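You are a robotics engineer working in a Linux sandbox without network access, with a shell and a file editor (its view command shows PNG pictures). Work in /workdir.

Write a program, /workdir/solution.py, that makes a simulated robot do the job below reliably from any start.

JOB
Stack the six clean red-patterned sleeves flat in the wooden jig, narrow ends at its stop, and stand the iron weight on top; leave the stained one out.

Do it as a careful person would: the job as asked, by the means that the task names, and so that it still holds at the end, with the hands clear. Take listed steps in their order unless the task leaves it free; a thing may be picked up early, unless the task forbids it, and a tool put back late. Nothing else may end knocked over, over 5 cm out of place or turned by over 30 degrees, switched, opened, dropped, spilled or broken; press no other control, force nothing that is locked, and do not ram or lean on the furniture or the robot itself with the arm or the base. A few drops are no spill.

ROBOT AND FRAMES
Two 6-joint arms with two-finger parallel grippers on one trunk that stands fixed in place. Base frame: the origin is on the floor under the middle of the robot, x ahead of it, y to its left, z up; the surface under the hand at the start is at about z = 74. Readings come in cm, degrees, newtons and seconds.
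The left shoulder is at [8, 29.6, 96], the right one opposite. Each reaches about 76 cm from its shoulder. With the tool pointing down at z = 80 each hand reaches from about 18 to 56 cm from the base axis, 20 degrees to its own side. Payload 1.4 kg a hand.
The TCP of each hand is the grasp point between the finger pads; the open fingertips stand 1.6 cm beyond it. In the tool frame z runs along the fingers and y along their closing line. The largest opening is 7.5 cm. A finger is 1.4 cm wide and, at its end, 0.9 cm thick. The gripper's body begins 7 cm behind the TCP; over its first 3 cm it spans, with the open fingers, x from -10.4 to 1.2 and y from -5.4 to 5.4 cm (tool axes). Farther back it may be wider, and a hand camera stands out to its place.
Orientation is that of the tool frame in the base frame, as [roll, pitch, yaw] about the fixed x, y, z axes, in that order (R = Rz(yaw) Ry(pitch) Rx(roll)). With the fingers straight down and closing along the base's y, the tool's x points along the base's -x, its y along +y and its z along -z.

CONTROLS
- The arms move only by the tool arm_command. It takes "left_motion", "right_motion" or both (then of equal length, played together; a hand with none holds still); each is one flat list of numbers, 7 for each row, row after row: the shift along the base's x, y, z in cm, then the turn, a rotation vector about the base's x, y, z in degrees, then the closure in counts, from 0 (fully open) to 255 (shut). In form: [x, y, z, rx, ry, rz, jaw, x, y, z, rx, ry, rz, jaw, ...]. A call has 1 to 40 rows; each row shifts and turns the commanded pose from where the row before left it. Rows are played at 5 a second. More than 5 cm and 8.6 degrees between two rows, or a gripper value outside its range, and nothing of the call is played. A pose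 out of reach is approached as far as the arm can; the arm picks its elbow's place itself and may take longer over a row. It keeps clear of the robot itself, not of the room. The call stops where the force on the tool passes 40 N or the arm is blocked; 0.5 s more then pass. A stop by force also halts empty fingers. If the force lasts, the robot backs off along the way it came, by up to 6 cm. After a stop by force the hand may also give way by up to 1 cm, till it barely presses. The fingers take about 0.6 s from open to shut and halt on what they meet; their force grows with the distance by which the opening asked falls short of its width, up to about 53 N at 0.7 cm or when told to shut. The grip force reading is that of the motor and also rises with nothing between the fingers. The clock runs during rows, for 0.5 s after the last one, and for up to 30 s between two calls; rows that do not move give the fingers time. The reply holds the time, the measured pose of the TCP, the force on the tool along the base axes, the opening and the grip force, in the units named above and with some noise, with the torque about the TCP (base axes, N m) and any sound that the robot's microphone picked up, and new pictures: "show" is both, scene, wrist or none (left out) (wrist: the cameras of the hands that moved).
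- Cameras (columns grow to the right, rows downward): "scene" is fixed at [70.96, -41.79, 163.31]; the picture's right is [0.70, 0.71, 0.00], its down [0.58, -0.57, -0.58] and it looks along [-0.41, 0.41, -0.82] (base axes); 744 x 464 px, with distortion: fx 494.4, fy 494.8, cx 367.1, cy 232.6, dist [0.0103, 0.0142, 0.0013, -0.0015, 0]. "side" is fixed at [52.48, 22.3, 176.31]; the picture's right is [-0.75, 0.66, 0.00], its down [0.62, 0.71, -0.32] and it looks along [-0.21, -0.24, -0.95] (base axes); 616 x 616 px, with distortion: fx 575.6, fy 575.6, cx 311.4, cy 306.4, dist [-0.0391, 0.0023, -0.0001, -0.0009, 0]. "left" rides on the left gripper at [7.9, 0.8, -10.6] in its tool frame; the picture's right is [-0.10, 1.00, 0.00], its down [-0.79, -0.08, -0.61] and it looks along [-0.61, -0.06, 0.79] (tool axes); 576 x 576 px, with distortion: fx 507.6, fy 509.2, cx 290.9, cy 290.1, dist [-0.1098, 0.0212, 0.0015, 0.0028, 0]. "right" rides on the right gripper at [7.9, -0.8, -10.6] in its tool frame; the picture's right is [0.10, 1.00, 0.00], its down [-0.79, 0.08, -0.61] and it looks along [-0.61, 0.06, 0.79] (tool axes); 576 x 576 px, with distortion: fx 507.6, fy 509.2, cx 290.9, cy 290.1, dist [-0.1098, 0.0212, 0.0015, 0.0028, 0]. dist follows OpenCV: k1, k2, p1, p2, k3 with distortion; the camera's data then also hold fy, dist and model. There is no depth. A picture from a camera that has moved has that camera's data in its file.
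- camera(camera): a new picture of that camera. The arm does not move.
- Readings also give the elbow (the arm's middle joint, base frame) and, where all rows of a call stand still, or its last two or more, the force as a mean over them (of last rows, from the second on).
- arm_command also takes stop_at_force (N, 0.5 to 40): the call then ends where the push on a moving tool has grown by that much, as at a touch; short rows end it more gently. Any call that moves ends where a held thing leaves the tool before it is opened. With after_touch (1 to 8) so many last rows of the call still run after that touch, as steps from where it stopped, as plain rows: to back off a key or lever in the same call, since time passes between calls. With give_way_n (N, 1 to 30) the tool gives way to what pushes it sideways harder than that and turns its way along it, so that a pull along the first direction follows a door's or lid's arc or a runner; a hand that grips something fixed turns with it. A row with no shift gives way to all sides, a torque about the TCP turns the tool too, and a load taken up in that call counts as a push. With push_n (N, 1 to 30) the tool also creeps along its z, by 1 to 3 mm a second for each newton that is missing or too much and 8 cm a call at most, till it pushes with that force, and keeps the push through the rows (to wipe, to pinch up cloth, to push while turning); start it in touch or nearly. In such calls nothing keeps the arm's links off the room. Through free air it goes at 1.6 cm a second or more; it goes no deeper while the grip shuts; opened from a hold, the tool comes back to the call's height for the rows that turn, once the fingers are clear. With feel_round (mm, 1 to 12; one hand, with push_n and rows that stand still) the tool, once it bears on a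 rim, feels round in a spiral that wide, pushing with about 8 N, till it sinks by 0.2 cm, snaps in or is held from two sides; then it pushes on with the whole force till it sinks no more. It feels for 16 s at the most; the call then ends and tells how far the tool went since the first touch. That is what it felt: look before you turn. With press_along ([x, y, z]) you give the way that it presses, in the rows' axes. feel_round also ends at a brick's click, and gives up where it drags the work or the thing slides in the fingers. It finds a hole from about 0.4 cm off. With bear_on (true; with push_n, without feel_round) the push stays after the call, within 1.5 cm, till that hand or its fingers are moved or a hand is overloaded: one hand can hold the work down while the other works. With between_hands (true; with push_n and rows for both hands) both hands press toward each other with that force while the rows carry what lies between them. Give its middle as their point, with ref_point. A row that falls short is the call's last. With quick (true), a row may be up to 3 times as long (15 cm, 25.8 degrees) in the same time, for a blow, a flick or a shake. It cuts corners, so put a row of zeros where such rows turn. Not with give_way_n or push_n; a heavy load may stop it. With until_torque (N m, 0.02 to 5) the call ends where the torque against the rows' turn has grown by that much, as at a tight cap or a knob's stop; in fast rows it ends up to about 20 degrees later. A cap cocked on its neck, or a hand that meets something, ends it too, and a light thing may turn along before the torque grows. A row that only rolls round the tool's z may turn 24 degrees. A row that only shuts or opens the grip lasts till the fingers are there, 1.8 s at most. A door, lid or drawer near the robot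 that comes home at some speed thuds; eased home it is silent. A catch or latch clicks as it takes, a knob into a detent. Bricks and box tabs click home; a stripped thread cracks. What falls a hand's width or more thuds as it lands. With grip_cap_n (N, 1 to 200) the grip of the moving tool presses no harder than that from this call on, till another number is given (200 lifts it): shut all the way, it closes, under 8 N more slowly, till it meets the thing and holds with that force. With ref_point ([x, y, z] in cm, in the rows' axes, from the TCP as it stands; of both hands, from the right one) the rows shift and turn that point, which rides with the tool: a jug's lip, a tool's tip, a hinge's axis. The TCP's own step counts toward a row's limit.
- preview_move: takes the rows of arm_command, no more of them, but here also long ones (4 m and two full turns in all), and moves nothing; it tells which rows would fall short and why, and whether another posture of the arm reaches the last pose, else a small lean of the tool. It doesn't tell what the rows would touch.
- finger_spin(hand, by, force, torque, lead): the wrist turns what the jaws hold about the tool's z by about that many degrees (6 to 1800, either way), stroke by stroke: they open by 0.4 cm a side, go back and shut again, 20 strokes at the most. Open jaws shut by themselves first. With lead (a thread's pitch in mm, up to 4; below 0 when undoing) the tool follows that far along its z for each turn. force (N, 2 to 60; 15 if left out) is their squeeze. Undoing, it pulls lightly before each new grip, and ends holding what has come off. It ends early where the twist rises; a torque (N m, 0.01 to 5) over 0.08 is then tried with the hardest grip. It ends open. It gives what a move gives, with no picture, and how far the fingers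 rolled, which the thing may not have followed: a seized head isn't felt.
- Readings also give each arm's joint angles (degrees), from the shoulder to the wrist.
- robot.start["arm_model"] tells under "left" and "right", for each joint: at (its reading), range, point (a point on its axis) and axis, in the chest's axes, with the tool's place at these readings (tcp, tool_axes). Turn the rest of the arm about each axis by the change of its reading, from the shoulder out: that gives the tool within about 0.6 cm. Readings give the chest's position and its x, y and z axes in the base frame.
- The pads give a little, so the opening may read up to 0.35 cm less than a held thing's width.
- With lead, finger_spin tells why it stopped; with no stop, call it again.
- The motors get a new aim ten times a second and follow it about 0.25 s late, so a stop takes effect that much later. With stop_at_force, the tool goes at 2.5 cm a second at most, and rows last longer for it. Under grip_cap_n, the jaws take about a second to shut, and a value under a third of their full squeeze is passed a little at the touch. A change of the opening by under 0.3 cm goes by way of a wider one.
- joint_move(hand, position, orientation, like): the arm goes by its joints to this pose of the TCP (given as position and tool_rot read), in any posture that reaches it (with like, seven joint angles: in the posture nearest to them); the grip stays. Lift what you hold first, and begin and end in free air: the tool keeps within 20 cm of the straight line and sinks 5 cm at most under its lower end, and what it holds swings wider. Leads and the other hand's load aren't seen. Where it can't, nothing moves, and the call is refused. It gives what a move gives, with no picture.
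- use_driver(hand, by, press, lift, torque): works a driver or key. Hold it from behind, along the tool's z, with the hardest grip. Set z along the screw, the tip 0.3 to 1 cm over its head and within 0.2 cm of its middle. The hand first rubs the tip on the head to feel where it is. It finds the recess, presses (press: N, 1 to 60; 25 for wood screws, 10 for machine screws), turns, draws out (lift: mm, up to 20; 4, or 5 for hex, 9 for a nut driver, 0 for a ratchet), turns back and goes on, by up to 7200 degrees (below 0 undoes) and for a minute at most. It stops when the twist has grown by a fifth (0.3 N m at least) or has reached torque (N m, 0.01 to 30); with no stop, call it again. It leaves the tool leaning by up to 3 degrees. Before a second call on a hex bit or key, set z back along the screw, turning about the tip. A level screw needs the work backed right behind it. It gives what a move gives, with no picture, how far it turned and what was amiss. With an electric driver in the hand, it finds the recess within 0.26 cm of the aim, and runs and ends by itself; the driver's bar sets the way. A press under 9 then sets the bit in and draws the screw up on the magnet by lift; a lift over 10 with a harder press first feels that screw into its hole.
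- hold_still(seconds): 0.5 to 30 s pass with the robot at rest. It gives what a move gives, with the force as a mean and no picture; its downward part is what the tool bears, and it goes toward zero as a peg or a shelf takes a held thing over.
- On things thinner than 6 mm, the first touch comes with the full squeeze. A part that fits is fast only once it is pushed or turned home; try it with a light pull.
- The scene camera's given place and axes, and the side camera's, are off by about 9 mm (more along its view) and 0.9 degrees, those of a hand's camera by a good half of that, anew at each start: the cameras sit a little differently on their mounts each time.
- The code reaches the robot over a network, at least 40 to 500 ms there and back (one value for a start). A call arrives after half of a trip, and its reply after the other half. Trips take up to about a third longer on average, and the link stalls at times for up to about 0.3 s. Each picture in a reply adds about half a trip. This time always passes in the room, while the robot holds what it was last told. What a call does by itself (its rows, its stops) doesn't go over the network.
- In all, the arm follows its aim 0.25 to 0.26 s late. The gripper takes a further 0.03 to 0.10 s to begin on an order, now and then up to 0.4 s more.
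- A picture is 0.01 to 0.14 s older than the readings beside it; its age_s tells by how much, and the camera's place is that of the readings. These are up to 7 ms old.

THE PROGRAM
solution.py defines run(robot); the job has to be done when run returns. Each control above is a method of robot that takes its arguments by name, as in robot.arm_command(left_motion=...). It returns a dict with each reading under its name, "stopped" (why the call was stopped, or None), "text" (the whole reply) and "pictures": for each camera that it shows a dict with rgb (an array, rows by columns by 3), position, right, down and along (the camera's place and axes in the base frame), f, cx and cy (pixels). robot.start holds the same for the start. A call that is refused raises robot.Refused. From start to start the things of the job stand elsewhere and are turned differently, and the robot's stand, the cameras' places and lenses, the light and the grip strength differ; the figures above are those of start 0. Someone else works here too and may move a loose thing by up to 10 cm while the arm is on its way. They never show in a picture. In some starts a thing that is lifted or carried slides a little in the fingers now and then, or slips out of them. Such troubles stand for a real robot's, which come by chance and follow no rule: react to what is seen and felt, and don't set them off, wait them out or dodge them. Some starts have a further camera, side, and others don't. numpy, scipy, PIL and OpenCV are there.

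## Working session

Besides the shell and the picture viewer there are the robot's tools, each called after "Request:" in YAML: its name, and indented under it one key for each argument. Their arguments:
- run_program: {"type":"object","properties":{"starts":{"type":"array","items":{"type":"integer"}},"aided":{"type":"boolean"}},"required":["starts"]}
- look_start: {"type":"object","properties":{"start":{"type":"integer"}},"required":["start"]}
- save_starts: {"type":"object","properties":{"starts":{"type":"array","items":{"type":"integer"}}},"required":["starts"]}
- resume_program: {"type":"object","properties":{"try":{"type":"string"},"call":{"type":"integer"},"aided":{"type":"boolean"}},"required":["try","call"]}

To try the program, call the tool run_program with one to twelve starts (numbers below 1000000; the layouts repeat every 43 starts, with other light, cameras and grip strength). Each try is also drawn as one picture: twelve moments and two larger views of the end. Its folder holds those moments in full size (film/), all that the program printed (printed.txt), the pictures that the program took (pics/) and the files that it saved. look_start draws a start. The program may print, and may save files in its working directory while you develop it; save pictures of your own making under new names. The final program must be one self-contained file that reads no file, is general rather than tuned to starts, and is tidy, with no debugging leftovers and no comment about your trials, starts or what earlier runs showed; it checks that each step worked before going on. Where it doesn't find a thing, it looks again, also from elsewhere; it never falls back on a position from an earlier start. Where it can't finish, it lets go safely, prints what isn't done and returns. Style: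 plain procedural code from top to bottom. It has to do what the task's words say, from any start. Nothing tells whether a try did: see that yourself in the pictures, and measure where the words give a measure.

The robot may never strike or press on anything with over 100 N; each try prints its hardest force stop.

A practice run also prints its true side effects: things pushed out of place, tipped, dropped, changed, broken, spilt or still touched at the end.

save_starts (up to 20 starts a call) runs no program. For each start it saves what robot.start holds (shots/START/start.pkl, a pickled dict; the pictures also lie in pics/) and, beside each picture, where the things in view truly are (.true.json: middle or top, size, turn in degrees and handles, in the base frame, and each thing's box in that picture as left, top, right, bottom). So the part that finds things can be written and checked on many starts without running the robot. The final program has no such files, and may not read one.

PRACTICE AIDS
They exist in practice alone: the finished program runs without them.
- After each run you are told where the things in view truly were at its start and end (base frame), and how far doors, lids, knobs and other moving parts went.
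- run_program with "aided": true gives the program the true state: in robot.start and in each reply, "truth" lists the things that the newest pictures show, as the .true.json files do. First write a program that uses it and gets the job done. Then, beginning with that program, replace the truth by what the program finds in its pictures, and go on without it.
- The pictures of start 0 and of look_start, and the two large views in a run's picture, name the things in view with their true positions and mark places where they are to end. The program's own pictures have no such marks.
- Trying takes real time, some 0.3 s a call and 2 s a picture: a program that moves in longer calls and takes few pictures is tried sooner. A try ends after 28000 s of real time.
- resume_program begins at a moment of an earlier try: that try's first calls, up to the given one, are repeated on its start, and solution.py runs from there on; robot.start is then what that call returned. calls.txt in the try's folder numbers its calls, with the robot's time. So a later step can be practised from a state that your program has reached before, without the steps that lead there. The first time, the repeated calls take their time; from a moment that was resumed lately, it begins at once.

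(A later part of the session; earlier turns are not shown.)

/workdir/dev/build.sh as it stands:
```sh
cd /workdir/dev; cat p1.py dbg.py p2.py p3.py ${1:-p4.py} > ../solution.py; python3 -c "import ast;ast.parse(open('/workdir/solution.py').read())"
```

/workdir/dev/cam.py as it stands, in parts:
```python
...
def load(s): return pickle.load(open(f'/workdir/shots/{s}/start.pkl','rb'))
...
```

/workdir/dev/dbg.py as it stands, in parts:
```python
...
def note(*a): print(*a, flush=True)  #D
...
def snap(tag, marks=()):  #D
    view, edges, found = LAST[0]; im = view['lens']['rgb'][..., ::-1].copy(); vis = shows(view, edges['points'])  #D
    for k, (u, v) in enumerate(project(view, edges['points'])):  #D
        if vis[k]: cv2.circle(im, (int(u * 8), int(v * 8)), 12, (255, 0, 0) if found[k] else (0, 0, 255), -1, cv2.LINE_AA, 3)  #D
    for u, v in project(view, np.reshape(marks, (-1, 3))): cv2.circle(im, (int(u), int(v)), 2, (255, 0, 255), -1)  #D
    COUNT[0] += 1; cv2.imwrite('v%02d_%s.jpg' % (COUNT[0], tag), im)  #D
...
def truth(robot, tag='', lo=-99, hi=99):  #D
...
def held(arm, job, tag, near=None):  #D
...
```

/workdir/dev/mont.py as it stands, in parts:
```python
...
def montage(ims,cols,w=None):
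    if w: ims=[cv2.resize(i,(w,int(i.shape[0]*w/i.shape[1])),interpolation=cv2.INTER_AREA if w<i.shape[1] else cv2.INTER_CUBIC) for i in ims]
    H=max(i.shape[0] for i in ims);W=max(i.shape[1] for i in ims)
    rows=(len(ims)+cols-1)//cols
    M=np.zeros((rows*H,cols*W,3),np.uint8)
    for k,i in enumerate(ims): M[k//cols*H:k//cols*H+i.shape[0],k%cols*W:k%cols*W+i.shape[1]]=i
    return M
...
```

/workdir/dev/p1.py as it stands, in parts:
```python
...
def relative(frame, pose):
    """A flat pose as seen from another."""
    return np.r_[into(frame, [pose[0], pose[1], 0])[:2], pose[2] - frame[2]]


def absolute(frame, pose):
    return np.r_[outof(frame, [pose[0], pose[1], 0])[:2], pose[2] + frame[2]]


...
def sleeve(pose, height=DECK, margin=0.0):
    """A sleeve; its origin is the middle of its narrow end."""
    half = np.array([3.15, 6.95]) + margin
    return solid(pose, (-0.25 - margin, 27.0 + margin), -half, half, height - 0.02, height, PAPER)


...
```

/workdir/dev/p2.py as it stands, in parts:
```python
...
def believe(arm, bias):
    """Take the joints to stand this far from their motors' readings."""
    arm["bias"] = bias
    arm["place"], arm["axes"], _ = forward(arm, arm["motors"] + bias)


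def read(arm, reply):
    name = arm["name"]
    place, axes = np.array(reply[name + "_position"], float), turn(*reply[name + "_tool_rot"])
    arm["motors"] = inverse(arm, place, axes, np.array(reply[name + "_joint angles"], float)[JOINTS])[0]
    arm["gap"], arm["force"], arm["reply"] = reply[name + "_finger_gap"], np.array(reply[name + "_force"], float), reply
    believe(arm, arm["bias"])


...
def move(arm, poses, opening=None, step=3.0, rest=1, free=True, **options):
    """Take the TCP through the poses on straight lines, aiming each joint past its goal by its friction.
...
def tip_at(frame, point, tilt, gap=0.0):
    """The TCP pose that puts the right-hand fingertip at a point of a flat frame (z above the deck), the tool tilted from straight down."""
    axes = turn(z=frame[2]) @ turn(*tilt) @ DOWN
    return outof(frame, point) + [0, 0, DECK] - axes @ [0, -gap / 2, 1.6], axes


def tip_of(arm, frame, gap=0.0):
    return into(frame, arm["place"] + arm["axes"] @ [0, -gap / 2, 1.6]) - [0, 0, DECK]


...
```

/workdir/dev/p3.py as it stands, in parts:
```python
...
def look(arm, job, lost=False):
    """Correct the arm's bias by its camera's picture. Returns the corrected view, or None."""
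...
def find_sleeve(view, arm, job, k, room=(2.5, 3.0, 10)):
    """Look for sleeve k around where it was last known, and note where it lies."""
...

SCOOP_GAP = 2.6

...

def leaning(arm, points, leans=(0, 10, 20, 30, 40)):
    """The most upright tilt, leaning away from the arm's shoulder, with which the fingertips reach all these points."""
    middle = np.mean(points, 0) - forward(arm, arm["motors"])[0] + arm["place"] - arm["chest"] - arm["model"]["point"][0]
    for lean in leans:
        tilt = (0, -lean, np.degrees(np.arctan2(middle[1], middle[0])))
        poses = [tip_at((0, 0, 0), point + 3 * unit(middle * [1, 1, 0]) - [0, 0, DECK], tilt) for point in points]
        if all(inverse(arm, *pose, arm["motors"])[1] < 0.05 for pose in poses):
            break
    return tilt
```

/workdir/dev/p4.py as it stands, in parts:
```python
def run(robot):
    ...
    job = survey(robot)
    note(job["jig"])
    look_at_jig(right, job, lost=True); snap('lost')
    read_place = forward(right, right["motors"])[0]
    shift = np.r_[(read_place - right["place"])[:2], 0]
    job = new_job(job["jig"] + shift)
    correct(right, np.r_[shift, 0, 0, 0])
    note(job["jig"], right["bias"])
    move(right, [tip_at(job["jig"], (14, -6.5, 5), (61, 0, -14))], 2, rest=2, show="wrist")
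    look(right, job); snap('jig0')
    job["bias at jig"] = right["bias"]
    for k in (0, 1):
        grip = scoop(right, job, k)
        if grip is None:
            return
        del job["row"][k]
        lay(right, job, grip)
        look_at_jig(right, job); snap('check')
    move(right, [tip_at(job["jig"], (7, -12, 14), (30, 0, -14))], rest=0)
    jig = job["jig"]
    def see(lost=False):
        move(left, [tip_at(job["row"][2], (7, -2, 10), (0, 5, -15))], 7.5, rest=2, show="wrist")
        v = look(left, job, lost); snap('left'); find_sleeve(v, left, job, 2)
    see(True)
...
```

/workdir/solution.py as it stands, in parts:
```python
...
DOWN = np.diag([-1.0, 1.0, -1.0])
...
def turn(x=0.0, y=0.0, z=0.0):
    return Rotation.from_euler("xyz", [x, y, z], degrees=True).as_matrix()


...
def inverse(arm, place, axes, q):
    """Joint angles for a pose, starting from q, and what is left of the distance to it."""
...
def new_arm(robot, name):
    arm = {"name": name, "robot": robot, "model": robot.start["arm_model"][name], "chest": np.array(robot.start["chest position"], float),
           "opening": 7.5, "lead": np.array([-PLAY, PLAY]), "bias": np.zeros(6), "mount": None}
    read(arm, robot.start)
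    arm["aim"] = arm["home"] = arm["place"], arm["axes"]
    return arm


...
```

```bash
cd /workdir; grep -v "^  mv\|dump\|  cam" runs/031_start2/printed.txt | sed 's/  */ /g' | head -90; grep -n "mv.*[a-z][a-z][a-z][a-z][a-z]" runs/031_start2/printed.txt
```

```text
VARIANT 0 (42, 1.8, 42)
 sleeve 0 [-0.18 16.53 -0.97] [-0. -0. 0.01 0.01 0. 0. ] 124 [0.98 0.98]
 table [-1.73 -0.85 -0.83]
 TRUE [-0.1 16.5 -0.6] z0.1 [ 0.5 23.5 -0.2] z0.1 s[ 0.2 30.5 0.6] z0.1 [-0.1 37.5 -0.4] z0.1 [ 0.5 44.5 0.2] z0.1 [ 0.2 51.5 -0.6] z0.1 [-0.1 58.5 0.6] z0.1
 HELD touch tip [13.5 11.1 0.1] NF [-0.1 19.3 0. ] NN [-0.1 13.7 0. ] WN [26.6 10.2 0. ] WF [26.8 22.2 0.1] C [13.6 16.3 0. ]
 slid [-1.24 -1.16 0.4 ]
 slid [-1.47 -0.62 0.22]
 slid [-0.89 0.22 0.2 ]
 slid [-0.89 0.93 0.19]
 HELD slid tip [14.3 12.9 0.3] NF [-0.1 19.3 0. ] NN [-0.1 13.7 0. ] WN [26.6 10.2 0. ] WF [26.8 22.2 0.1] C [13.6 16.3 0. ]
 shut [14.92 -2.85 -0.04] 0.15
 HELD shut tip [14.7 13.4 -0. ] NF [ 0.5 14.3 -0.1] NN [25.6 10. 0. ] WN [27.2 21.9 0. ] WF [ 0.4 19.9 -0.2] C [13.9 17. 0.2]
 HELD way tip [19.1 0.3 12.8] NF [4.7 3.3 6.5] NN [ 5.2 -1.6 9. ] WN [30.2 -2.5 9.2] WF [29.4 8.6 4.9] C [17.6 3.1 9.6]
 HELD way tip [19. -1.3 8.5] NF [4.7 1.6 2.2] NN [ 5.2 -3.4 4.6] WN [30.3 -3.9 4.8] WF [29.4 7.4 0.9] C [17.6 1.5 5.3]
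 HELD way tip [17.4 -3. 5.2] NF [2.7 0.7 0.2] NN [ 3.2 -4.3 2.7] WN [29.6 -4.4 4.3] WF [28.6 7.3 2.6] C [16.2 0.3 3.1]
 HELD way tip [15.1 -3.9 2.5] NF [0.1 1.9 0.7] NN [ 0.4 -3.5 1.9] WN [27. -5.5 1.1] WF [26.6 6.4 0.2] C [13.9 0. 1.4]
 TRUE laid [ 0.2 -0.6 1.7] z0.6
VARIANT 1 (46, 2.5, 46)
 sleeve 1 [ 0.62 25.15 -1.72] [ 0. -0.02 -0.01 -0.21 -0.02 -0.1 ] 157 [0.93 0.99]
 table [ 0.01 -0.76 -0.54]
 HELD touch tip [15.3 19.5 0.4] NF [ 0.9 27.1 0. ] NN [ 0.7 21.5 0. ] WN [27.4 17.6 0. ] WF [27.6 29.6 0.1] C [14.4 24. 0. ]
 slid [ 0.27 -1.3 0.48]
 slid [ 0.14 -0.32 0.21]
 slid [0.07 0.24 0.18]
 slid [-0.22 2.54 0.18]
 HELD slid tip [15.1 22.8 0.6] NF [ 0.8 23.8 0. ] NN [27.2 18.2 0. ] WN [28.3 30.2 0.1] WF [ 1.3 29.4 0.1] C [14.7 25.4 0. ]
 shut [14.6 -1.84 0.53] 0.01
 HELD shut tip [15.2 22.9 0.5] NF [ 0.9 23.9 0. ] NN [27.3 18.3 0. ] WN [28.4 30.3 0.1] WF [ 1.4 29.5 0.1] C [14.8 25.5 0.1]
 sleeve 1 [ 0.97 26.93 -5.69] [-0. 0.04 -0. -0.2 -0.01 -0.13] 154 [0.99 0.99]
 table [ 0.23 -0.68 -0.53]
 HELD touch tip [15.5 20.3 0.4] NF [ 0.9 23.9 0. ] NN [27.3 18.3 0. ] WN [28.4 30.3 0.1] WF [ 1.4 29.5 0.1] C [14.8 25.5 0.1]
 slid [ 0.01 -1.27 0.23]
 slid [ 0.06 -0.39 0.4 ]
 slid [-0.03 0.29 0.18]
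 slid [0.2 2.48 0.16]
 HELD slid tip [15.5 23.5 0.6] NF [ 1.2 25.5 0. ] NN [27.4 19.1 0. ] WN [28.9 31. 0.1] WF [ 1.9 31. 0.1] C [15.2 26.6 0.1]
 shut [15. -1.81 0.68] 0.16
 HELD shut tip [15.7 23.6 0.7] NF [ 1.5 25.5 1.2] NN [27.8 20. 1.1] WN [28.9 31.9 0.1] WF [ 2. 31.1 0.6] C [15.4 27.1 0.3]
 HELD way tip [19.4 0.1 13. ] NF [ 5.9 -0.9 7.5] NN [30.4 -3.2 10.1] WN [30.2 7.8 5.4] WF [5.8 4.5 5.9] C [18.2 3. 9.8]
 HELD way tip [19. -1.3 8.6] NF [ 5.4 -2.2 3.4] NN [30.3 -4.4 5.6] WN [29.6 6.6 1. ] WF [5.2 3.1 1.9] C [17.8 1.6 5.5]
 HELD way tip [17.6 -3. 5.1] NF [3. 1.7 0.3] NN [ 3.2 -3.5 2.1] WN [29.4 -5.5 3.8] WF [29.2 5.8 0. ] C [16.4 0.1 2.7]
 HELD way tip [15.2 -3.8 2.4] NF [0.2 2.4 0.2] NN [ 0.4 -3. 1.5] WN [27. -5.8 1.9] WF [27. 6. 0.2] C [14. 0. 1.1]
 TRUE laid [ 0. -0.5 1.3] z0.5 [ 0.2 -0.3 0.4] z0.6
VARIANT 2 (55, 2.5, 55)
 sleeve 2 [-0.2 30.62 2.2 ] [ 0. -0. -0.01 -0.21 -0. -0.15] 158 [1.02 0.99]
 table [ 0.04 -0.59 -0.47]
 HELD touch tip [15.3 25.9 0.5] NF [-0.2 32.4 0. ] NN [-0. 26.8 0. ] WN [26.9 24.7 0. ] WF [26.4 36.7 0.1] C [13.6 30.2 0. ]
 slid [ 0.01 -1.31 0.42]
 slid [ 0.23 -0.37 0.41]
 slid [0.14 0.31 0.33]
 slid [-0.14 2.4 0.1 ]
 HELD slid tip [15.1 29. 0.6] NF [ 0.2 34.4 0. ] NN [ 0.2 28.8 0. ] WN [27. 25.8 0. ] WF [27. 37.8 0.1] C [13.9 31.7 0. ]
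 shut [15.28 -2.28 0.49] 0.01
 HELD shut tip [15.2 28.9 0.5] NF [ 0.2 34.5 0. ] NN [ 0.3 28.9 0. ] WN [27. 25.9 0. ] WF [27. 37.9 0.1] C [14. 31.8 0. ]
 sleeve 2 [ 0.11 32.53 -0.27] [ 0. -0.02 -0.01 -0. -0.02 0. ] 171 [1.04 0.99]
 table [-0.46 -0.95 -0.69]
 HELD touch tip [14.8 26.9 0.3] NF [ 0.2 34.5 0. ] NN [ 0.3 28.9 0. ] WN [27. 25.9 0. ] WF [27. 37.9 0.1] C [14. 31.8 0. ]
 slid [-0.34 -1.43 0.29]
 slid [-0.58 -0.76 0.06]
 slid [-0.55 0.23 0.04]
 slid [-0.59 2.21 0.06]
 HELD slid tip [14.7 30. 0.3] NF [ 0.3 30.2 0. ] NN [27. 26.2 0. ] WN [27.4 38.1 0.1] WF [ 0.5 35.8 0.1] C [14. 32.5 0.1]
 shut [16.14 -1.85 0.65] 0.16
 HELD shut tip [16.2 30.6 0.7] NF [ 2.2 31.7 1. ] NN [28.6 26.4 1.1] WN [29.6 38.3 0. ] WF [ 2.6 37.2 0.2] C [16. 33.4 0.3]
 HELD way tip [20.7 0.3 12.8] NF [ 6.8 -0.3 8.9] NN [31.4 -4.6 9.6] WN [31.8 6.1 4.3] WF [7. 4.8 6.6] C [19.7 2.6 9.7]
 HELD way tip [20.3 -1.6 8. ] NF [ 6.5 -2.5 4.3] NN [31.4 -6. 4.8] WN [31.3 4.7 -0.6] WF [6.5 2.6 1.9] C [19.3 0.8 4.9]
 HELD way tip [19.3 -3.2 4.9] NF [ 4.9 -3.1 2.7] NN [31. -7. 3.6] WN [31.6 4.3 -0.4] WF [5. 2. 0.3] C [18.4 -0.4 2.5]
 HELD way tip [16.3 -3.9 2.4] NF [ 1.7 -2.6 2.1] NN [28.3 -6.9 2.4] WN [28.8 4.9 0.3] WF [1.9 2.7 0.3] C [15.4 -0.4 1.3]
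 TRUE laid [-0.1 -0.6 1.5] z0.5 [ 0. -0.4 0.9] z0.5 s[ 1.7 -0.3 -1.1] z0.6
VARIANT 3 (32, 1.6, 55)
 sleeve 3 [ 0.91 39. -2.6 ] [ 0. 0. -0.01 -0.48 -0. -0.31] 162 [0.99 0.99]
 table [-0.28 -0.94 -0.94]
 table [-0.13 -1.06 -0.97]
 HELD touch tip [15.4 33.4 -0. ] NF [ 1. 35. 0.] NN [27.6 30.9 0. ] WN [28. 42.8 0.1] WF [ 1.2 40.6 0. ] C [14.8 37.3 0. ]
 slid [ 0.09 -1.24 0.15]
 slid [ 0.3 -0.44 0.53]
 slid [0. 0.26 0.22]
 slid [-0.12 1.57 0.24]
 HELD slid tip [15.4 36.1 0.2] NF [ 1. 35.9 0. ] NN [27.4 31. 0. ] WN [28.3 43. 0.1] WF [ 1.4 41.5 0.1] C [14.9 37.8 0. ]
 HELD turned tip [15.2 36.3 1.6] NF [ 1.4 36.7 0.1] NN [27.8 31.6 0. ] WN [28.6 43.6 0. ] WF [ 1.7 42.3 0.1] C [15.2 38.6 0.2]
 shut [14.44 -1.96 1.66] 0.14
 HELD shut tip [15.2 36.4 1.7] NF [ 1.5 37.3 1.5] NN [28. 32.5 1.4] WN [28.6 44.3 0.1] WF [ 1.8 42.7 0.1] C [15.3 39.2 0.8]
 HELD way tip [18.6 0.6 12.3] NF [5.2 0.3 8.4] NN [29.4 -3.6 7.3] WN [29.8 7.8 3.8] WF [5.3 5.5 6.4] C [17.9 3.4 9.1]
 HELD way tip [18.9 -1.2 8.6] NF [ 5.6 -1.3 4.5] NN [29.9 -5.3 3.7] WN [30.3 6.2 0.4] WF [5.7 4. 2.7] C [18.3 1.8 5.5]
 HELD way tip [17.6 -3.1 5. ] NF [ 3.7 -2.9 2.8] NN [30. -6.3 3.8] WN [30.4 5. -0.1] WF [3.8 2.2 0.4] C [17.3 -0.1 2.6]
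 HELD way tip [14.6 -3.9 2.5] NF [0.6 2.6 0.2] NN [ 0.5 -2.7 1.9] WN [27. -6.4 2.3] WF [27.4 5.4 0.3] C [14.2 -0.2 1.3]
 TRUE laid [-0.1 -0.5 1.4] z0.4 s[ 1.3 -0.5 -0.4] z0.6 [-0.1 -0.4 0.9] z0.5 [ 0.4 -0.3 -0.6] z0.6
VARIANT 4 (62, 2.5, 62)
 sleeve 4 [ 0.86 45.95 -2.95] [ 0.02 -0.1 -0.15 0.24 -0.37 0.21] 153 [1.02 1. ]
 table [ 0.43 -0.5 -0.42]
169:  mv r t 179.7 err [ 0.3   1.11 -1.47] [ 1.05 -1.43  0.11] F [-2.3 -2.3  1.7] gap 0.14 stopped in row 4 (right hand): the force on the tool passed its limit at 40 N (the readings are from after the stop); the commanded pose is now the measured one
```

```bash
cd /workdir; sed -n 163,171p runs/031_start2/printed.txt | cut -c1-170; sed -n 118,124p runs/031_start2/calls.txt; cat > dev/r2.py <<'E'
import sys,pickle;sys.path.insert(0,'/workdir')
import numpy as np
from solution import *
class R: pass
r=R(); r.start=pickle.load(open('/workdir/shots/2/start.pkl','rb'))
right,left=new_arm(r,'right'),new_arm(r,'left')
if __name__=='__main__':
    m=right['model']
    print(np.array(m['range'])); print(np.array(m['point']),m['tcp'])
    for th in (25,30,35,46):
        for yaw,beta in ((-7,0),(-14,0),(-20,0),(-10,10),(-10,20)):
            out=[]
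            for x in (34.7,39.7,44.7):
                q=right['motors']; best=None
                for y in np.arange(-10,40,0.5):
                    axes=turn(z=yaw)@turn(x=th)@turn(y=-beta)@DOWN
                    p=np.array([x,y,74.5])-axes@[0,-1.8,1.6]
                    q,e=inverse(right,p,axes,q)
                    if e>0.05: break
                    best=y,q.copy()
                out.append(best[0])
            print(th,yaw,beta,out,best[1].round())
E
python3 dev/r2.py
```

```text
   slid [-0.12  1.57  0.24]
     HELD slid tip [15.4 36.1  0.2] NF [ 1.  35.9  0. ] NN [27.4 31.   0. ] WN [28.3 43.   0.1] WF [ 1.4 41.5  0.1] C [14.9 37.8  0. ]
  mv r t 174.8 err [-0.1   0.02  0.32] [0.25 0.43 0.12] F [0.8 1.7 3.7] gap 3.59 
     HELD turned tip [15.2 36.3  1.6] NF [ 1.4 36.7  0.1] NN [27.8 31.6  0. ] WN [28.6 43.6  0. ] WF [ 1.7 42.3  0.1] C [15.2 38.6  0.2]
   shut [14.44 -1.96  1.66] 0.14
     HELD shut tip [15.2 36.4  1.7] NF [ 1.5 37.3  1.5] NN [28.  32.5  1.4] WN [28.6 44.3  0.1] WF [ 1.8 42.7  0.1] C [15.3 39.2  0.8]
  mv r t 179.7 err [ 0.3   1.11 -1.47] [ 1.05 -1.43  0.11] F [-2.3 -2.3  1.7] gap 0.14 stopped in row 4 (right hand): the force on the tool passed its limit at 40 N (the 
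  mv r t 183.4 err [-0.02  0.1  -0.72] [-0.22  0.27 -0.06] F [-4.1  5.3  1.5] gap 0.14 
     HELD way tip [18.6  0.6 12.3] NF [5.2 0.3 8.4] NN [29.4 -3.6  7.3] WN [29.8  7.8  3.8] WF [5.3 5.5 6.4] C [17.9  3.4  9.1]
118 185.7 s arm_command
119 186.0 s camera
120 188.0 s arm_command
121 188.3 s camera
122 190.3 s arm_command
123 190.8 s camera
124 192.7 s arm_command
[[-148.  173.]
 [ -88.  118.]
 [   0.    0.]
 [   2.  175.]
 [ -88.   88.]
 [   2.  178.]
 [-118.  118.]]
[[  6.   -30.    -4.09]
 [  7.67 -31.1    0.  ]
 [  7.67 -31.1    0.  ]
 [  9.76 -32.49  26.28]
 [ 30.79 -46.42  26.36]
 [ 34.04 -48.57  18.93]
 [ 30.7  -46.41  15.43]] [26.15, -46.45, 2.38]
25 -7 0 [np.float64(22.5), np.float64(18.5), np.float64(13.0)] [41. 83. 22. 56. 73. 51.]
25 -14 0 [np.float64(24.0), np.float64(20.0), np.float64(15.0)] [43. 87. 14. 58. 77. 59.]
25 -20 0 [np.float64(24.5), np.float64(21.0), np.float64(16.0)] [44. 83. 23. 52. 79. 66.]
25 -10 10 [np.float64(25.5), np.float64(22.0), np.float64(18.0)] [47. 87. 14. 53. 85. 60.]
25 -10 20 [np.float64(27.0), np.float64(24.0), np.float64(20.5)] [52. 81. 25. 42. 96. 64.]
30 -7 0 [np.float64(25.0), np.float64(21.0), np.float64(15.5)] [42. 83. 23. 51. 71. 53.]
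30 -14 0 [np.float64(26.0), np.float64(22.5), np.float64(17.5)] [44. 85. 20. 49. 74. 61.]
30 -20 0 [np.float64(27.0), np.float64(23.5), np.float64(19.0)] [45. 86. 17. 49. 78. 68.]
30 -10 10 [np.float64(27.5), np.float64(24.5), np.float64(20.5)] [48. 88. 14. 48. 83. 62.]
30 -10 20 [np.float64(29.0), np.float64(26.5), np.float64(23.0)] [52. 84. 22. 39. 95. 66.]
35 -7 0 [np.float64(27.0), np.float64(23.0), np.float64(18.0)] [43. 85. 22. 45. 68. 55.]
35 -14 0 [np.float64(28.5), np.float64(25.0), np.float64(20.0)] [45. 85. 22. 42. 73. 63.]
35 -20 0 [np.float64(29.5), np.float64(26.0), np.float64(21.5)] [46. 85. 21. 40. 77. 70.]
35 -10 10 [np.float64(30.0), np.float64(26.5), np.float64(22.5)] [48. 84. 25. 36. 82. 64.]
35 -10 20 [np.float64(31.0), np.float64(28.5), np.float64(25.0)] [53. 83. 26. 31. 93. 68.]
46 -7 0 [np.float64(31.5), np.float64(28.0), np.float64(23.0)] [44. 89. 19. 32. 63. 61.]
46 -14 0 [np.float64(33.0), np.float64(29.5), np.float64(25.0)] [47. 88. 23. 27. 69. 69.]
46 -20 0 [np.float64(34.0), np.float64(30.5), np.float64(26.5)] [49. 88. 24. 25. 75. 75.]
46 -10 10 [np.float64(34.0), np.float64(31.0), np.float64(27.5)] [50. 92. 14. 28. 78. 69.]
46 -10 20 [np.float64(35.0), np.float64(32.5), np.float64(29.5)] [54. 88. 23. 20. 91. 72.]
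```

```bash
cd /workdir
python3 - <<'E'
s=open('dev/p2.py').read()
s=s.replace("axes = turn(z=frame[2]) @ turn(*tilt) @ DOWN","axes = turn(z=frame[2] + tilt[2]) @ turn(x=tilt[0]) @ turn(y=tilt[1]) @ DOWN")
open('dev/p2.py','w').write(s)
s=open('dev/p3.py').read()
a=s.index("SCOOP_GAP = 2.6")
b=s.index("def leaning")
new='''SCOOP_GAP = 3.4
RAKE = -15
EDGE_YAW = -7


def look_at_jig(arm, job, lost=False):
    move(arm, [tip_at(job["jig"], (7, -3, 13 if lost else 9), (40, 0, -14))], 7.5, rest=2, show="wrist")
    return look(arm, job, lost)


def scoop(arm, job, k):
    """Slide the lower finger under the near edge of sleeve k, between two rails, and shut. Returns the grip's x on the sleeve."""
    jig = job["jig"]
    move(arm, [tip_at(job["row"][k], (9, -8, 9), (44, 0, -14))], 7.5, rest=2, show="wrist")
    view = look(arm, job)
    if view is None or not find_sleeve(view, arm, job, k):
        return None
    pose = job["row"][k]
    held(arm, job, 'before')  #D
    edge = relative(jig, absolute(pose, (15.5, -5.3, 0)))
    frame = absolute(jig, (np.clip(edge[0], 14.0, 15.4), edge[1], 0))
    upright, flat = (30, RAKE, EDGE_YAW + edge[2]), (52, RAKE, EDGE_YAW + edge[2])
    move(arm, [tip_at(frame, p, upright, SCOOP_GAP) for p in ((-0.5, -1.2, 4.5), (0, -0.7, 1.6))], SCOOP_GAP, step=2)
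    for depth in (-1.3, -1.8):
        move(arm, [tip_at(frame, (0, -0.7, depth), upright, SCOOP_GAP)], step=1, free=False)
        table = tip_of(arm, frame, SCOOP_GAP)[2]
        note('   table', tip_of(arm, frame, SCOOP_GAP))  #D
        if table > depth + 0.3:
            break
    for y, z in ((-1.2, 0.45), (-0.4, 0.3), (0.4, 0.2), (1.5, 0.17)):
        move(arm, [tip_at(frame, (0, y, table + z), upright, SCOOP_GAP)], step=0.5, free=y < 1)
        note('   slid', tip_of(arm, frame, SCOOP_GAP) - [0, 0, table])  #D
    grip = tip_of(arm, pose, SCOOP_GAP)[0]
    move(arm, [tip_at(frame, (0, 2.1, table + 1.0), flat, SCOOP_GAP)], step=1.2, rest=0)
    move(arm, [], 0, rest=4)
    note('   shut', grip, tip_of(arm, pose), arm["gap"])  #D
    held(arm, job, 'shut')  #D
    move(arm, [tip_at(frame, (0, 2.5, 4), flat), tip_at(frame, (0, 0, 10), flat)], step=2, rest=0)
    return grip if arm["gap"] > 0.06 else None


def lay(arm, job, grip):
    """Bring the held sleeve down between the fences, a little back where they are wider apart, and slide it up to the stop."""
    x, y = grip + 0.3, -4.0
    believe(arm, job["bias at jig"])
    way = [(x + 4, y + 4.5, 13, 72), (x + 4, y + 2.2, 8.5, 72), (x + 2.5, y + 0.7, 5.2, 67), (x, y, 2.5, 61),
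           (x, y - 3, 2.5, 61), (x, y - 3.5, 5, 61)]
    way = [tip_at(job["jig"], p[:3], (p[3], RAKE, EDGE_YAW)) for p in way]
    move(arm, way[:1], rest=0)
    held(arm, job, 'way')  #D
    move(arm, way[1:4], step=1.5, rest=2)
    held(arm, job, 'low')  #D
    move(arm, [], 2, rest=3)
    move(arm, way[4:], step=1.2, rest=2, show="wrist")
    job["stacked"] += 1
    if look(arm, job) is not None:
        job["bias at jig"] = arm["bias"]
        snap('laid')  #D
    truth(arm["robot"], 'laid')  #D


'''
open('dev/p3.py','w').write(s[:a]+new+s[b:])
s=open('dev/p4.py').read()
s=s.replace("(14, -6.5, 5), (61, 0, -14))","(15, -7.5, 5), (61, RAKE, EDGE_YAW))")
s=s.replace('''        grip = scoop(right, job, k)
        if grip is None:
            return
''','''        for attempt in range(3):
            grip = scoop(right, job, k)
            if grip is not None:
                break
        else:
            return
''')
open('dev/p4.py','w').write(s)
E
sh dev/build.sh
```

```text
(no output)
```

Request:
run_program:
  starts: [2]
  aided: true

```text
start 2: the program ran to its end; ended at 164 s after 87 calls; force stops 0; side effects: none; picture: runs/032_start2/film.png
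truly, at the start (base frame, cm): red-patterned sleeve middle [33.4, 34.2, 75.0]; red-patterned sleeve middle [33.7, 26.9, 75.0]; red-patterned sleeve middle [34.0, 20.1, 75.0]; red-patterned sleeve middle [33.4, 12.9, 75.0]; red-patterned sleeve middle [34.0, -1.1, 75.0]; red-patterned sleeve middle [33.4, -8.2, 75.0]; round iron weight middle [64.8, -29.9, 76.3], turned -159.0 degrees; stained red-patterned sleeve middle [33.7, 6.1, 75.0]; red locking key middle [23.5, -42.0, 75.0], turned -83.0 degrees; red locking key middle [31.5, -42.0, 75.0], turned -98.0 degrees; steel printing frame middle [26.0, -59.5, 74.9], turned -90.0 degrees; spit picture block middle [42.8, -46.5, 75.2], turned -2.0 degrees; letter r block middle [42.8, -53.0, 75.2], turned -96.0 degrees; letter a block middle [42.8, -40.0, 75.2], turned -87.0 degrees; letter o block middle [50.5, -45.6, 75.2], turned -85.0 degrees; letter a block middle [50.5, -51.1, 75.2], turned 88.0 degrees
truly, at the end (base frame, cm): red-patterned sleeve middle [33.4, 34.2, 75.0]; red-patterned sleeve middle [33.7, 27.2, 75.0]; red-patterned sleeve middle [34.4, 24.6, 75.1]; red-patterned sleeve middle [33.8, 23.3, 75.1]; red-patterned sleeve middle [34.0, -25.1, 75.3]; red-patterned sleeve middle [33.7, -24.7, 75.2]; round iron weight middle [64.8, -29.9, 76.3], turned -159.0 degrees; stained red-patterned sleeve middle [34.2, 20.3, 75.1]; red locking key middle [23.5, -42.0, 75.0], turned -83.0 degrees; red locking key middle [31.5, -42.0, 75.0], turned -98.0 degrees; letter a block middle [42.8, -40.0, 75.2], turned -87.0 degrees; spit picture block middle [42.8, -46.5, 75.2], turned -2.0 degrees; steel printing frame middle [26.0, -59.5, 74.9], turned -90.0 degrees; letter r block middle [42.8, -53.0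, 75.2], turned -96.0 degrees; letter m block middle [50.5, -40.0, 75.2], turned -94.0 degrees; letter o block middle [50.5, -45.6, 75.2], turned -85.0 degrees
.8] z0.2 [ 0.3 42.  -0.2] z0.2 [ 0.5 44.   1.3] z0.1
  mv l t 129.6 err [ 0.04 -0.08  0.18] [-0.15 -0.01  0.09] F [ 5.  -2.2  0.1] gap 7.51 
   dump 13
   cam [ 0.  0. -0.] [ 0.03 -2.2  -0.12  0.51 -0.55  0.58] 230 1.0
   sleeve 2 [ 1.22 36.9  -5.15] [ 0.   -0.09  0.03 -0.67  0.05 -0.4 ] 255 [1.02 0.15]
VARIANT 18 0 -0.7 -7 (0, 0, np.float64(-34.598468959610365))
  mv l t 132.8 err [-0.01 -0.22 -0.08] [-0.   -0.06 -0.15] F [-6.1  1.7  1.2] gap 0.0 
  mv l t 134.4 err [-0.09 -0.15 -0.01] [-0.02  0.23 -0.15] F [ 0.8 -0.6  3.3] gap 0.0 
  mv l t 136.8 err [-0.1  -0.13  0.06] [-0.08  0.19  0.04] F [-6.5  5.8  1.3] gap 0.0 
  mv l t 138.2 err [ 0.25 -0.08 -0.21] [-0.46 -0.52 -0.06] F [-1.   0.2 -2.3] gap 0.0 
     TRUE dragged s[ 1.2 39.1 -3.8] z0.2 [ 0.3 42.  -0.2] z0.2 [ 0.5 44.   1.3] z0.1
  mv l t 140.9 err [ 0.07 -0.11  0.01] [0.1  0.16 0.17] F [ 5.3 -3.6  0.1] gap 7.51 
   dump 14
   cam [ 0.  0. -0.] [ 0.38 -0.12  0.04 -0.26 -0.13 -0.24] 258 1.01
   sleeve 2 [ 3.72 36.39 -3.95] [-0.01 -0.04  0.06 -0.39  0.1  -0.18] 414 [0.98 0.78]
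VARIANT 11 0 -0.7 7 (0, 0, np.float64(-36.08014368744822))
  mv l t 144.1 err [-0.31 -0.02 -0.17] [ 0.25  0.68 -0.13] F [ 0.1 -1.   2.4] gap 0.01 
  mv l t 145.7 err [-0.2   0.18  0.07] [-0.08  0.07 -0.43] F [-0.9 -2.4  3. ] gap 0.01 
  mv l t 148.2 err [-0.07  0.23  0.16] [ 0.06 -0.21 -0.02] F [ 4.2 -3.6 -0.6] gap 0.01 
  mv l t 149.6 err [ 0.79 -0.42  0.23] [-1.05 -1.91 -0.08] F [ 0.2  0.9 -2.6] gap 0.01 
     TRUE dragged s[ 0.7 45.7 -3.8] z0.2 [ 0.4 49.3 -6.3] z0.2
  mv l t 151.9 err [0.32 0.   0.12] [-0.23 -0.7  -0.04] F [-2.4 -0.1 -3.4] gap 7.48 
   dump 15
   cam [ 0.  0. -0.] [-0.86 -0.33 -0.35 -1.46 -0.06 -0.77] 163 1.0
   sleeve 2 [ 1.39 46.18 -9.95] [ 0.01 -0.04 -0.03 -0.15  0.01 -0.05] 165 [1.01 0.  ]
VARIANT 14.7 3 -0.8 -7 (0, 0, np.float64(-33.211085023612306))
  mv l t 155.1 err [ 0.08 -0.15 -0.14] [-0.14 -0.53 -0.15] F [-4.7  1.8 -0.2] gap 2.93 
  mv l t 156.7 err [-0.53  0.27  0.01] [ 0.21  0.74 -0.26] F [-0.5 -1.1  3.5] gap 2.93 
  mv l t 159.5 err [-0.03  0.    0.27] [-0.09  0.09  0.14] F [-4.4  3.2  0.9] gap 2.93 
  mv l t 160.9 err [ 0.4  -0.13  0.12] [-0.63 -0.88 -0.06] F [-0.8  0.7 -1.7] gap 2.93 
     TRUE dragged s[ 0.7 45.7 -3.8] z0.2 [ 0.4 49.3 -6.3] z0.2
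  mv l t 163.2 err [ 0.05 -0.05  0.04] [0.14 0.01 0.34] F [-0.2  0.9 -2.6] gap 7.49 
   dump 16
   cam [ 0.  0. -0.] [ 0.54 -0.16  0.3   0.83 -0.01  0.57] 297 1.01
   sleeve 2 [ 4.52 39.38  4.05] [ 0.   -0.    0.06  0.25  0.11  0.09] 327 [1.01 0.  ]
```

```bash
cd /workdir; cat > dev/show.sh <<'E'
# usage: show.sh run [pattern to drop]
grep -v "dump\|^  mv.*gap [0-9.]* $" /workdir/runs/$1*/printed.txt -h | sed 's/  */ /g; s/np.float64//g' | cut -c1-${2:-200}
E
sh dev/show.sh 032 | head -75; grep -A4 VARIANT runs/032_start2/printed.txt | grep "mv l" | head -16 | cut -c1-100; cd runs/032_start2; ls v*.jpg
```

```text
[ 18.5 -21. 1. ]
 cam [-2. 2.5 4. ] [ 0.93 0.88 -0.77 -2.2 -0.74 -0.88] 162 0.96
[ 19.57 -24.38 1. ] [ 1.87 0.91 -0.02 -1.22 2.01 -1.49]
 cam [ 0. 0. -0.] [ 0.39 0.45 0.21 -0.5 -0.33 0.19] 101 0.91
 cam [ 0. 0. -0.] [ 0.05 -0.59 -0.19 -0.16 0.91 0.18] 106 0.99
 sleeve 0 [-0.2 16.55 -1.02] [-0. 0. 0.01 -0.02 0. 0. ] 121 [0.99 0.98]
 TRUE [-0.1 16.5 -0.6] z0.1 [ 0.5 23.5 -0.2] z0.1 s[ 0.2 30.5 0.6] z0.1 [-0.1 37.5 -0.4] z0.1 [ 0.5 44.5 0.2] z0.1 [ 0.2 51.5 -0.6] z0.1 [-0.1 58.5 0.6] z0.1
 HELD before tip [9.1 8.1 8.7] NF [-0.1 19.3 0. ] NN [-0.1 13.7 0. ] WN [26.6 10.2 0. ] WF [26.8 22.2 0.1] C [13.6 16.3 0. ]
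 table [-0.67 -0.84 -0.84]
 slid [ 0.13 -0.83 0.59]
 slid [ 0.02 -0.42 0.35]
 slid [-0.05 0.36 0.05]
 slid [-0.14 1.39 0.14]
 shut 15.336088943077469 [15.15 -2.32 1.24] 0.12
 HELD shut tip [14.9 14. 1.2] NF [ 0.3 16.2 1.4] NN [26.6 11. 1.4] WN [27.6 22.8 0.1] WF [ 0.7 21.7 0.3] C [14. 17.9 0.5]
 HELD way tip [19.9 0.2 12.7] NF [ 6.4 -0.1 6.5] NN [30.6 -3.8 10. ] WN [31.3 7.4 5.9] WF [6.6 5.2 5. ] C [18.8 3.1 9.4]
 HELD low tip [15.5 -3.8 2.5] NF [ 0.6 -2.3 1.5] NN [27.2 -6.6 2.5] WN [27.8 5.1 0.2] WF [0.9 3.1 0.2] C [14.4 -0.2 1.2]
 cam [ 0. 0. -0.] [ 0.25 0.37 -0.54 1.43 -0.24 -0.03] 90 0.96
 TRUE laid [ 0.7 0.2 -1.7] z0.4 [ 0.8 24.1 -3. ] z0.1 s[ 0.2 30.5 0.6] z0.1 [-0.1 37.5 -0.4] z0.1 [ 0.5 44.5 0.2] z0.1 [ 0.2 51.5 -0.6] z0.1 [-0.1 58.5 0.6] z0.1
 cam [ 0. 0. -0.] [-0.51 -0.73 0.08 0.02 0.63 0.3 ] 300 0.93
 cam [ 0. 0. -0.] [ 0.18 -0.18 0.29 -0.59 -0.29 -0.52] 122 1.0
 sleeve 1 [ 0.68 24.24 -3.33] [ 0. 0.08 0. -0.39 -0. -0.23] 137 [1.01 0.98]
 HELD before tip [ 9.3 15.2 9.2] NF [ 0.7 21.3 0. ] NN [27.3 16.7 0. ] WN [27.9 28.7 0.1] WF [ 1. 26.9 0. ] C [14.4 23.4 0. ]
 table [-0.09 -0.87 -0.81]
 slid [-0.16 -1.28 0.11]
 slid [-0.21 -0.56 0.22]
 slid [0.28 0.59 0.46]
 slid [0.04 1.55 0.19]
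 shut 15.004688180926808 [15. -2.21 1.52] 0.16
 HELD shut tip [15.5 21.2 1.5] NF [ 1.2 28. 0. ] NN [ 1.2 22.5 1.2] WN [27.8 18.7 1.1] WF [28. 30.6 0.1] C [14.9 25. 0.6]
 HELD way tip [20.4 -0. 12.6] NF [ 5.4 -1.2 9.6] NN [30.6 -3.7 9.8] WN [30. 6.8 4. ] WF [5.2 3.9 7.3] C [18.2 2.5 9.8]
 HELD low tip [15.5 -3.9 2.6] NF [0.4 1.2 0.4] NN [ 0.7 -4. 2.5] WN [27.4 -6. 2.3] WF [27. 5.7 0.2] C [14.2 -0.7 1.4]
 cam [ 0. 0. -0.] [ 0.01 -0.19 0.25 -0.56 0.39 0.24] 122 0.98
 TRUE laid [ 0.5 -0.6 0.2] z0.4 [ 0.2 -0.2 0. ] z0.3 s[ 0.1 30.8 -1.5] z0.1 [-0.1 37.5 -0.4] z0.1 [ 0.5 44.5 0.2] z0.1 [ 0.2 51.5 -0.6] z0.1 [-0.1 58.5 0.6] z0.1
 cam [ 0. 0. -0.] [-0.44 -0.47 -0. 0.01 0.28 0.2 ] 410 0.94
 cam [0. 2.5 4. ] [ 0.41 -1.09 -0.6 5.09 0.85 0.7 ] 134 1.06
 sleeve 2 [ 0.09 30.81 -1.37] [ 0. -0.04 -0. -0.2 -0. -0.11] 162 [1.02 1.02]
VARIANT 15.2 0 -0.5 -9 (0, 0, (-44.5543074800945))
 TRUE dragged s[ 0.3 29.5 -1.7] z0.1 [-0.1 37.5 -0.4] z0.1 [ 0.5 44.5 0.2] z0.1
 cam [ 0. 0. -0.] [ 0.03 0.18 -0.15 -0.1 -0.03 -0.36] 208 0.78
 cam [ 0. 0.3 -0. ] [ 0.04 -0.1 -0.16 -0.16 -0.01 -0.38] 208 0.78
 cam [ 0. 0. -0.] [ 0.04 0.19 -0.16 -0.15 -0.01 -0.38] 208 0.78
 sleeve 2 [-0.05 23.49 -2.36] [-0.01 0.01 0.01 -0.04 0.01 0.02] 273 [0.85 0.08]
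VARIANT 14.7 3 -0.5 7 (0, 0, (-45.43283372077755))
 TRUE dragged s[ 0.7 34.7 -3.9] z0.1 [-0.2 37.6 -0.2] z0.1 [ 0.5 44.5 0.2] z0.1
 cam [ 0. 0. -0.] [ 0.05 -0.17 0.13 0.21 0.15 0.18] 235 1.02
 sleeve 2 [ 0.62 34.8 -4.09] [ 0. 0.01 -0.02 -0.04 -0.01 -0.01] 394 [1.01 1. ]
VARIANT 14.7 3 -0.5 -7 (0, 0, (-40.246498384711785))
 TRUE dragged s[ 1.2 32.9 -4.5] z0.1 [ 0.4 35.8 -0.9] z0.1 [ 0.5 43.9 1.5] z0.1
 cam [ 0. 0. -0.] [-0.02 -0.05 -0.03 0.21 -0.13 -0. ] 230 1.02
 sleeve 2 [ 1.16 32.96 -4.68] [ 0. 0.03 -0.01 -0.08 0.03 0.01] 384 [1.01 1. ]
VARIANT 18 0 -0.7 7 (0, 0, (-31.291593589993173))
 TRUE dragged s[ 1.2 39.1 -3.8] z0.2 [ 0.3 42. -0.2] z0.2 [ 0.5 44. 1.3] z0.1
 cam [ 0. 0. -0.] [ 0.03 -2.2 -0.12 0.51 -0.55 0.58] 230 1.0
 sleeve 2 [ 1.22 36.9 -5.15] [ 0. -0.09 0.03 -0.67 0.05 -0.4 ] 255 [1.02 0.15]
VARIANT 18 0 -0.7 -7 (0, 0, (-34.598468959610365))
 TRUE dragged s[ 1.2 39.1 -3.8] z0.2 [ 0.3 42. -0.2] z0.2 [ 0.5 44. 1.3] z0.1
 cam [ 0. 0. -0.] [ 0.38 -0.12 0.04 -0.26 -0.13 -0.24] 258 1.01
 sleeve 2 [ 3.72 36.39 -3.95] [-0.01 -0.04 0.06 -0.39 0.1 -0.18] 414 [0.98 0.78]
VARIANT 11 0 -0.7 7 (0, 0, (-36.08014368744822))
 TRUE dragged s[ 0.7 45.7 -3.8] z0.2 [ 0.4 49.3 -6.3] z0.2
 cam [ 0. 0. -0.] [-0.86 -0.33 -0.35 -1.46 -0.06 -0.77] 163 1.0
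 sleeve 2 [ 1.39 46.18 -9.95] [ 0.01 -0.04 -0.03 -0.15 0.01 -0.05] 165 [1.01 0. ]
VARIANT 14.7 3 -0.8 -7 (0, 0, (-33.211085023612306))
 TRUE dragged s[ 0.7 45.7 -3.8] z0.2 [ 0.4 49.3 -6.3] z0.2
 cam [ 0. 0. -0.] [ 0.54 -0.16 0.3 0.83 -0.01 0.57] 297 1.01
 sleeve 2 [ 4.52 39.38 4.05] [ 0. -0. 0.06 0.25 0.11 0.09] 327 [1.01 0. ]
  mv l t 86.2 err [ 0.19 -0.08  0.13] [-0.14 -0.    0.15] F [-5.2  4.5  0.3] gap 0.0 
  mv l t 87.9 err [-0.16  0.05  0.07] [ 0.28 -0.3  -0.24] F [ 1.2 -0.3  2.4] gap 0.0 
  mv l t 90.7 err [-0.16  0.05  0.28] [-0.07 -0.12 -0.16] F [-6.6  9.7  0.7] gap 0.0 
  mv l t 92.0 err [ 0.27 -0.   -0.28] [-0.08 -0.26  0.14] F [-0.6  0.7 -3.5] gap 0.0 
  mv l t 98.8 err [-0.01 -0.1   0.14] [-0.21 -0.57  0.26] F [-6.4  7.2  0.5] gap 3.08 
  mv l t 100.5 err [-0.23  0.18 -0.09] [ 0.32  0.25 -0.44] F [-0.3 -0.8  2.8] gap 3.08 
  mv l t 102.9 err [-0.33  0.25 -0.22] [ 0.74  0.61 -0.34] F [ 4.6 -5.6 -2.9] gap 3.08 
  mv l t 104.4 err [ 0.36 -0.44  0.2 ] [-0.8  -0.7   0.17] F [-0.7  0.7 -3. ] gap 3.08 
  mv l t 110.1 err [-0.05  0.27 -0.32] [0.59 0.4  0.14] F [-0.2 -0.5  2.5] gap 2.99 
  mv l t 111.5 err [-0.15 -0.02  0.01] [ 0.1   0.17 -0.26] F [0.  0.1 2.8] gap 2.99 
  mv l t 114.0 err [ 0.14 -0.2   0.2 ] [-0.52 -0.35 -0.17] F [-4.4  5.2  1.3] gap 2.99 
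  mv l t 115.3 err [ 0.35 -0.3   0.04] [-0.84 -1.03  0.23] F [ 0.2  0.5 -2.3] gap 2.99 
  mv l t 121.3 err [0.18 0.05 0.35] [-0.14 -0.29  0.1 ] F [-6.9  4.6  1.5] gap 0.0 
  mv l t 123.0 err [-0.06 -0.09  0.04] [-0.03  0.24 -0.2 ] F [ 1.4 -0.1  3.8] gap 0.0 
  mv l t 125.5 err [ 0.1  -0.32  0.19] [ 0.11 -0.04  0.01] F [ 6.2 -4.4 -0.4] gap 0.0 
  mv l t 126.9 err [ 0.29 -0.43  0.12] [-0.48 -0.71 -0.19] F [-2.   0.  -1.7] gap 0.0 
v01_lost.jpg
v02_jig0.jpg
v03_sleeve0.jpg
v04_laid.jpg
v05_check.jpg
v06_sleeve1.jpg
v07_laid.jpg
v08_check.jpg
v09_left.jpg
v10_sleeve2.jpg
v11_left.jpg
v12_sleeve2.jpg
v13_left.jpg
v14_sleeve2.jpg
v15_left.jpg
v16_sleeve2.jpg
v17_left.jpg
v18_sleeve2.jpg
v19_left.jpg
v20_sleeve2.jpg
v21_left.jpg
v22_sleeve2.jpg
v23_left.jpg
v24_sleeve2.jpg
```

```bash
cd /workdir
python3 - <<'E'
import json,glob,cv2,numpy as np,sys
sys.path.insert(0,'dev');from mont import montage
ims=[]
for s in range(30):
    d=json.load(open(f'shots/{s}/pics/000_scene.true.json'))['things']
    w=[t for t in d if 'weight' in t['name']]
    im=cv2.imread(f'shots/{s}/pics/000_scene.png')
    if not w: print(s,'not in scene'); continue
    b=w[0]['box']; cx,cy=(b[0]+b[2])//2,(b[1]+b[3])//2
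    im=cv2.copyMakeBorder(im,50,50,50,50,0)
    c=cv2.resize(im[cy+10:cy+90,cx+10:cx+90],None,fx=3,fy=3,interpolation=cv2.INTER_CUBIC)
    cv2.putText(c,'%d %s'%(s,w[0]['centre'][:2]),(3,14),0,0.5,(0,255,255),1); ims.append(c)
cv2.imwrite('dev/a.png',montage(ims,6))
E
```

```text
(no output)
```

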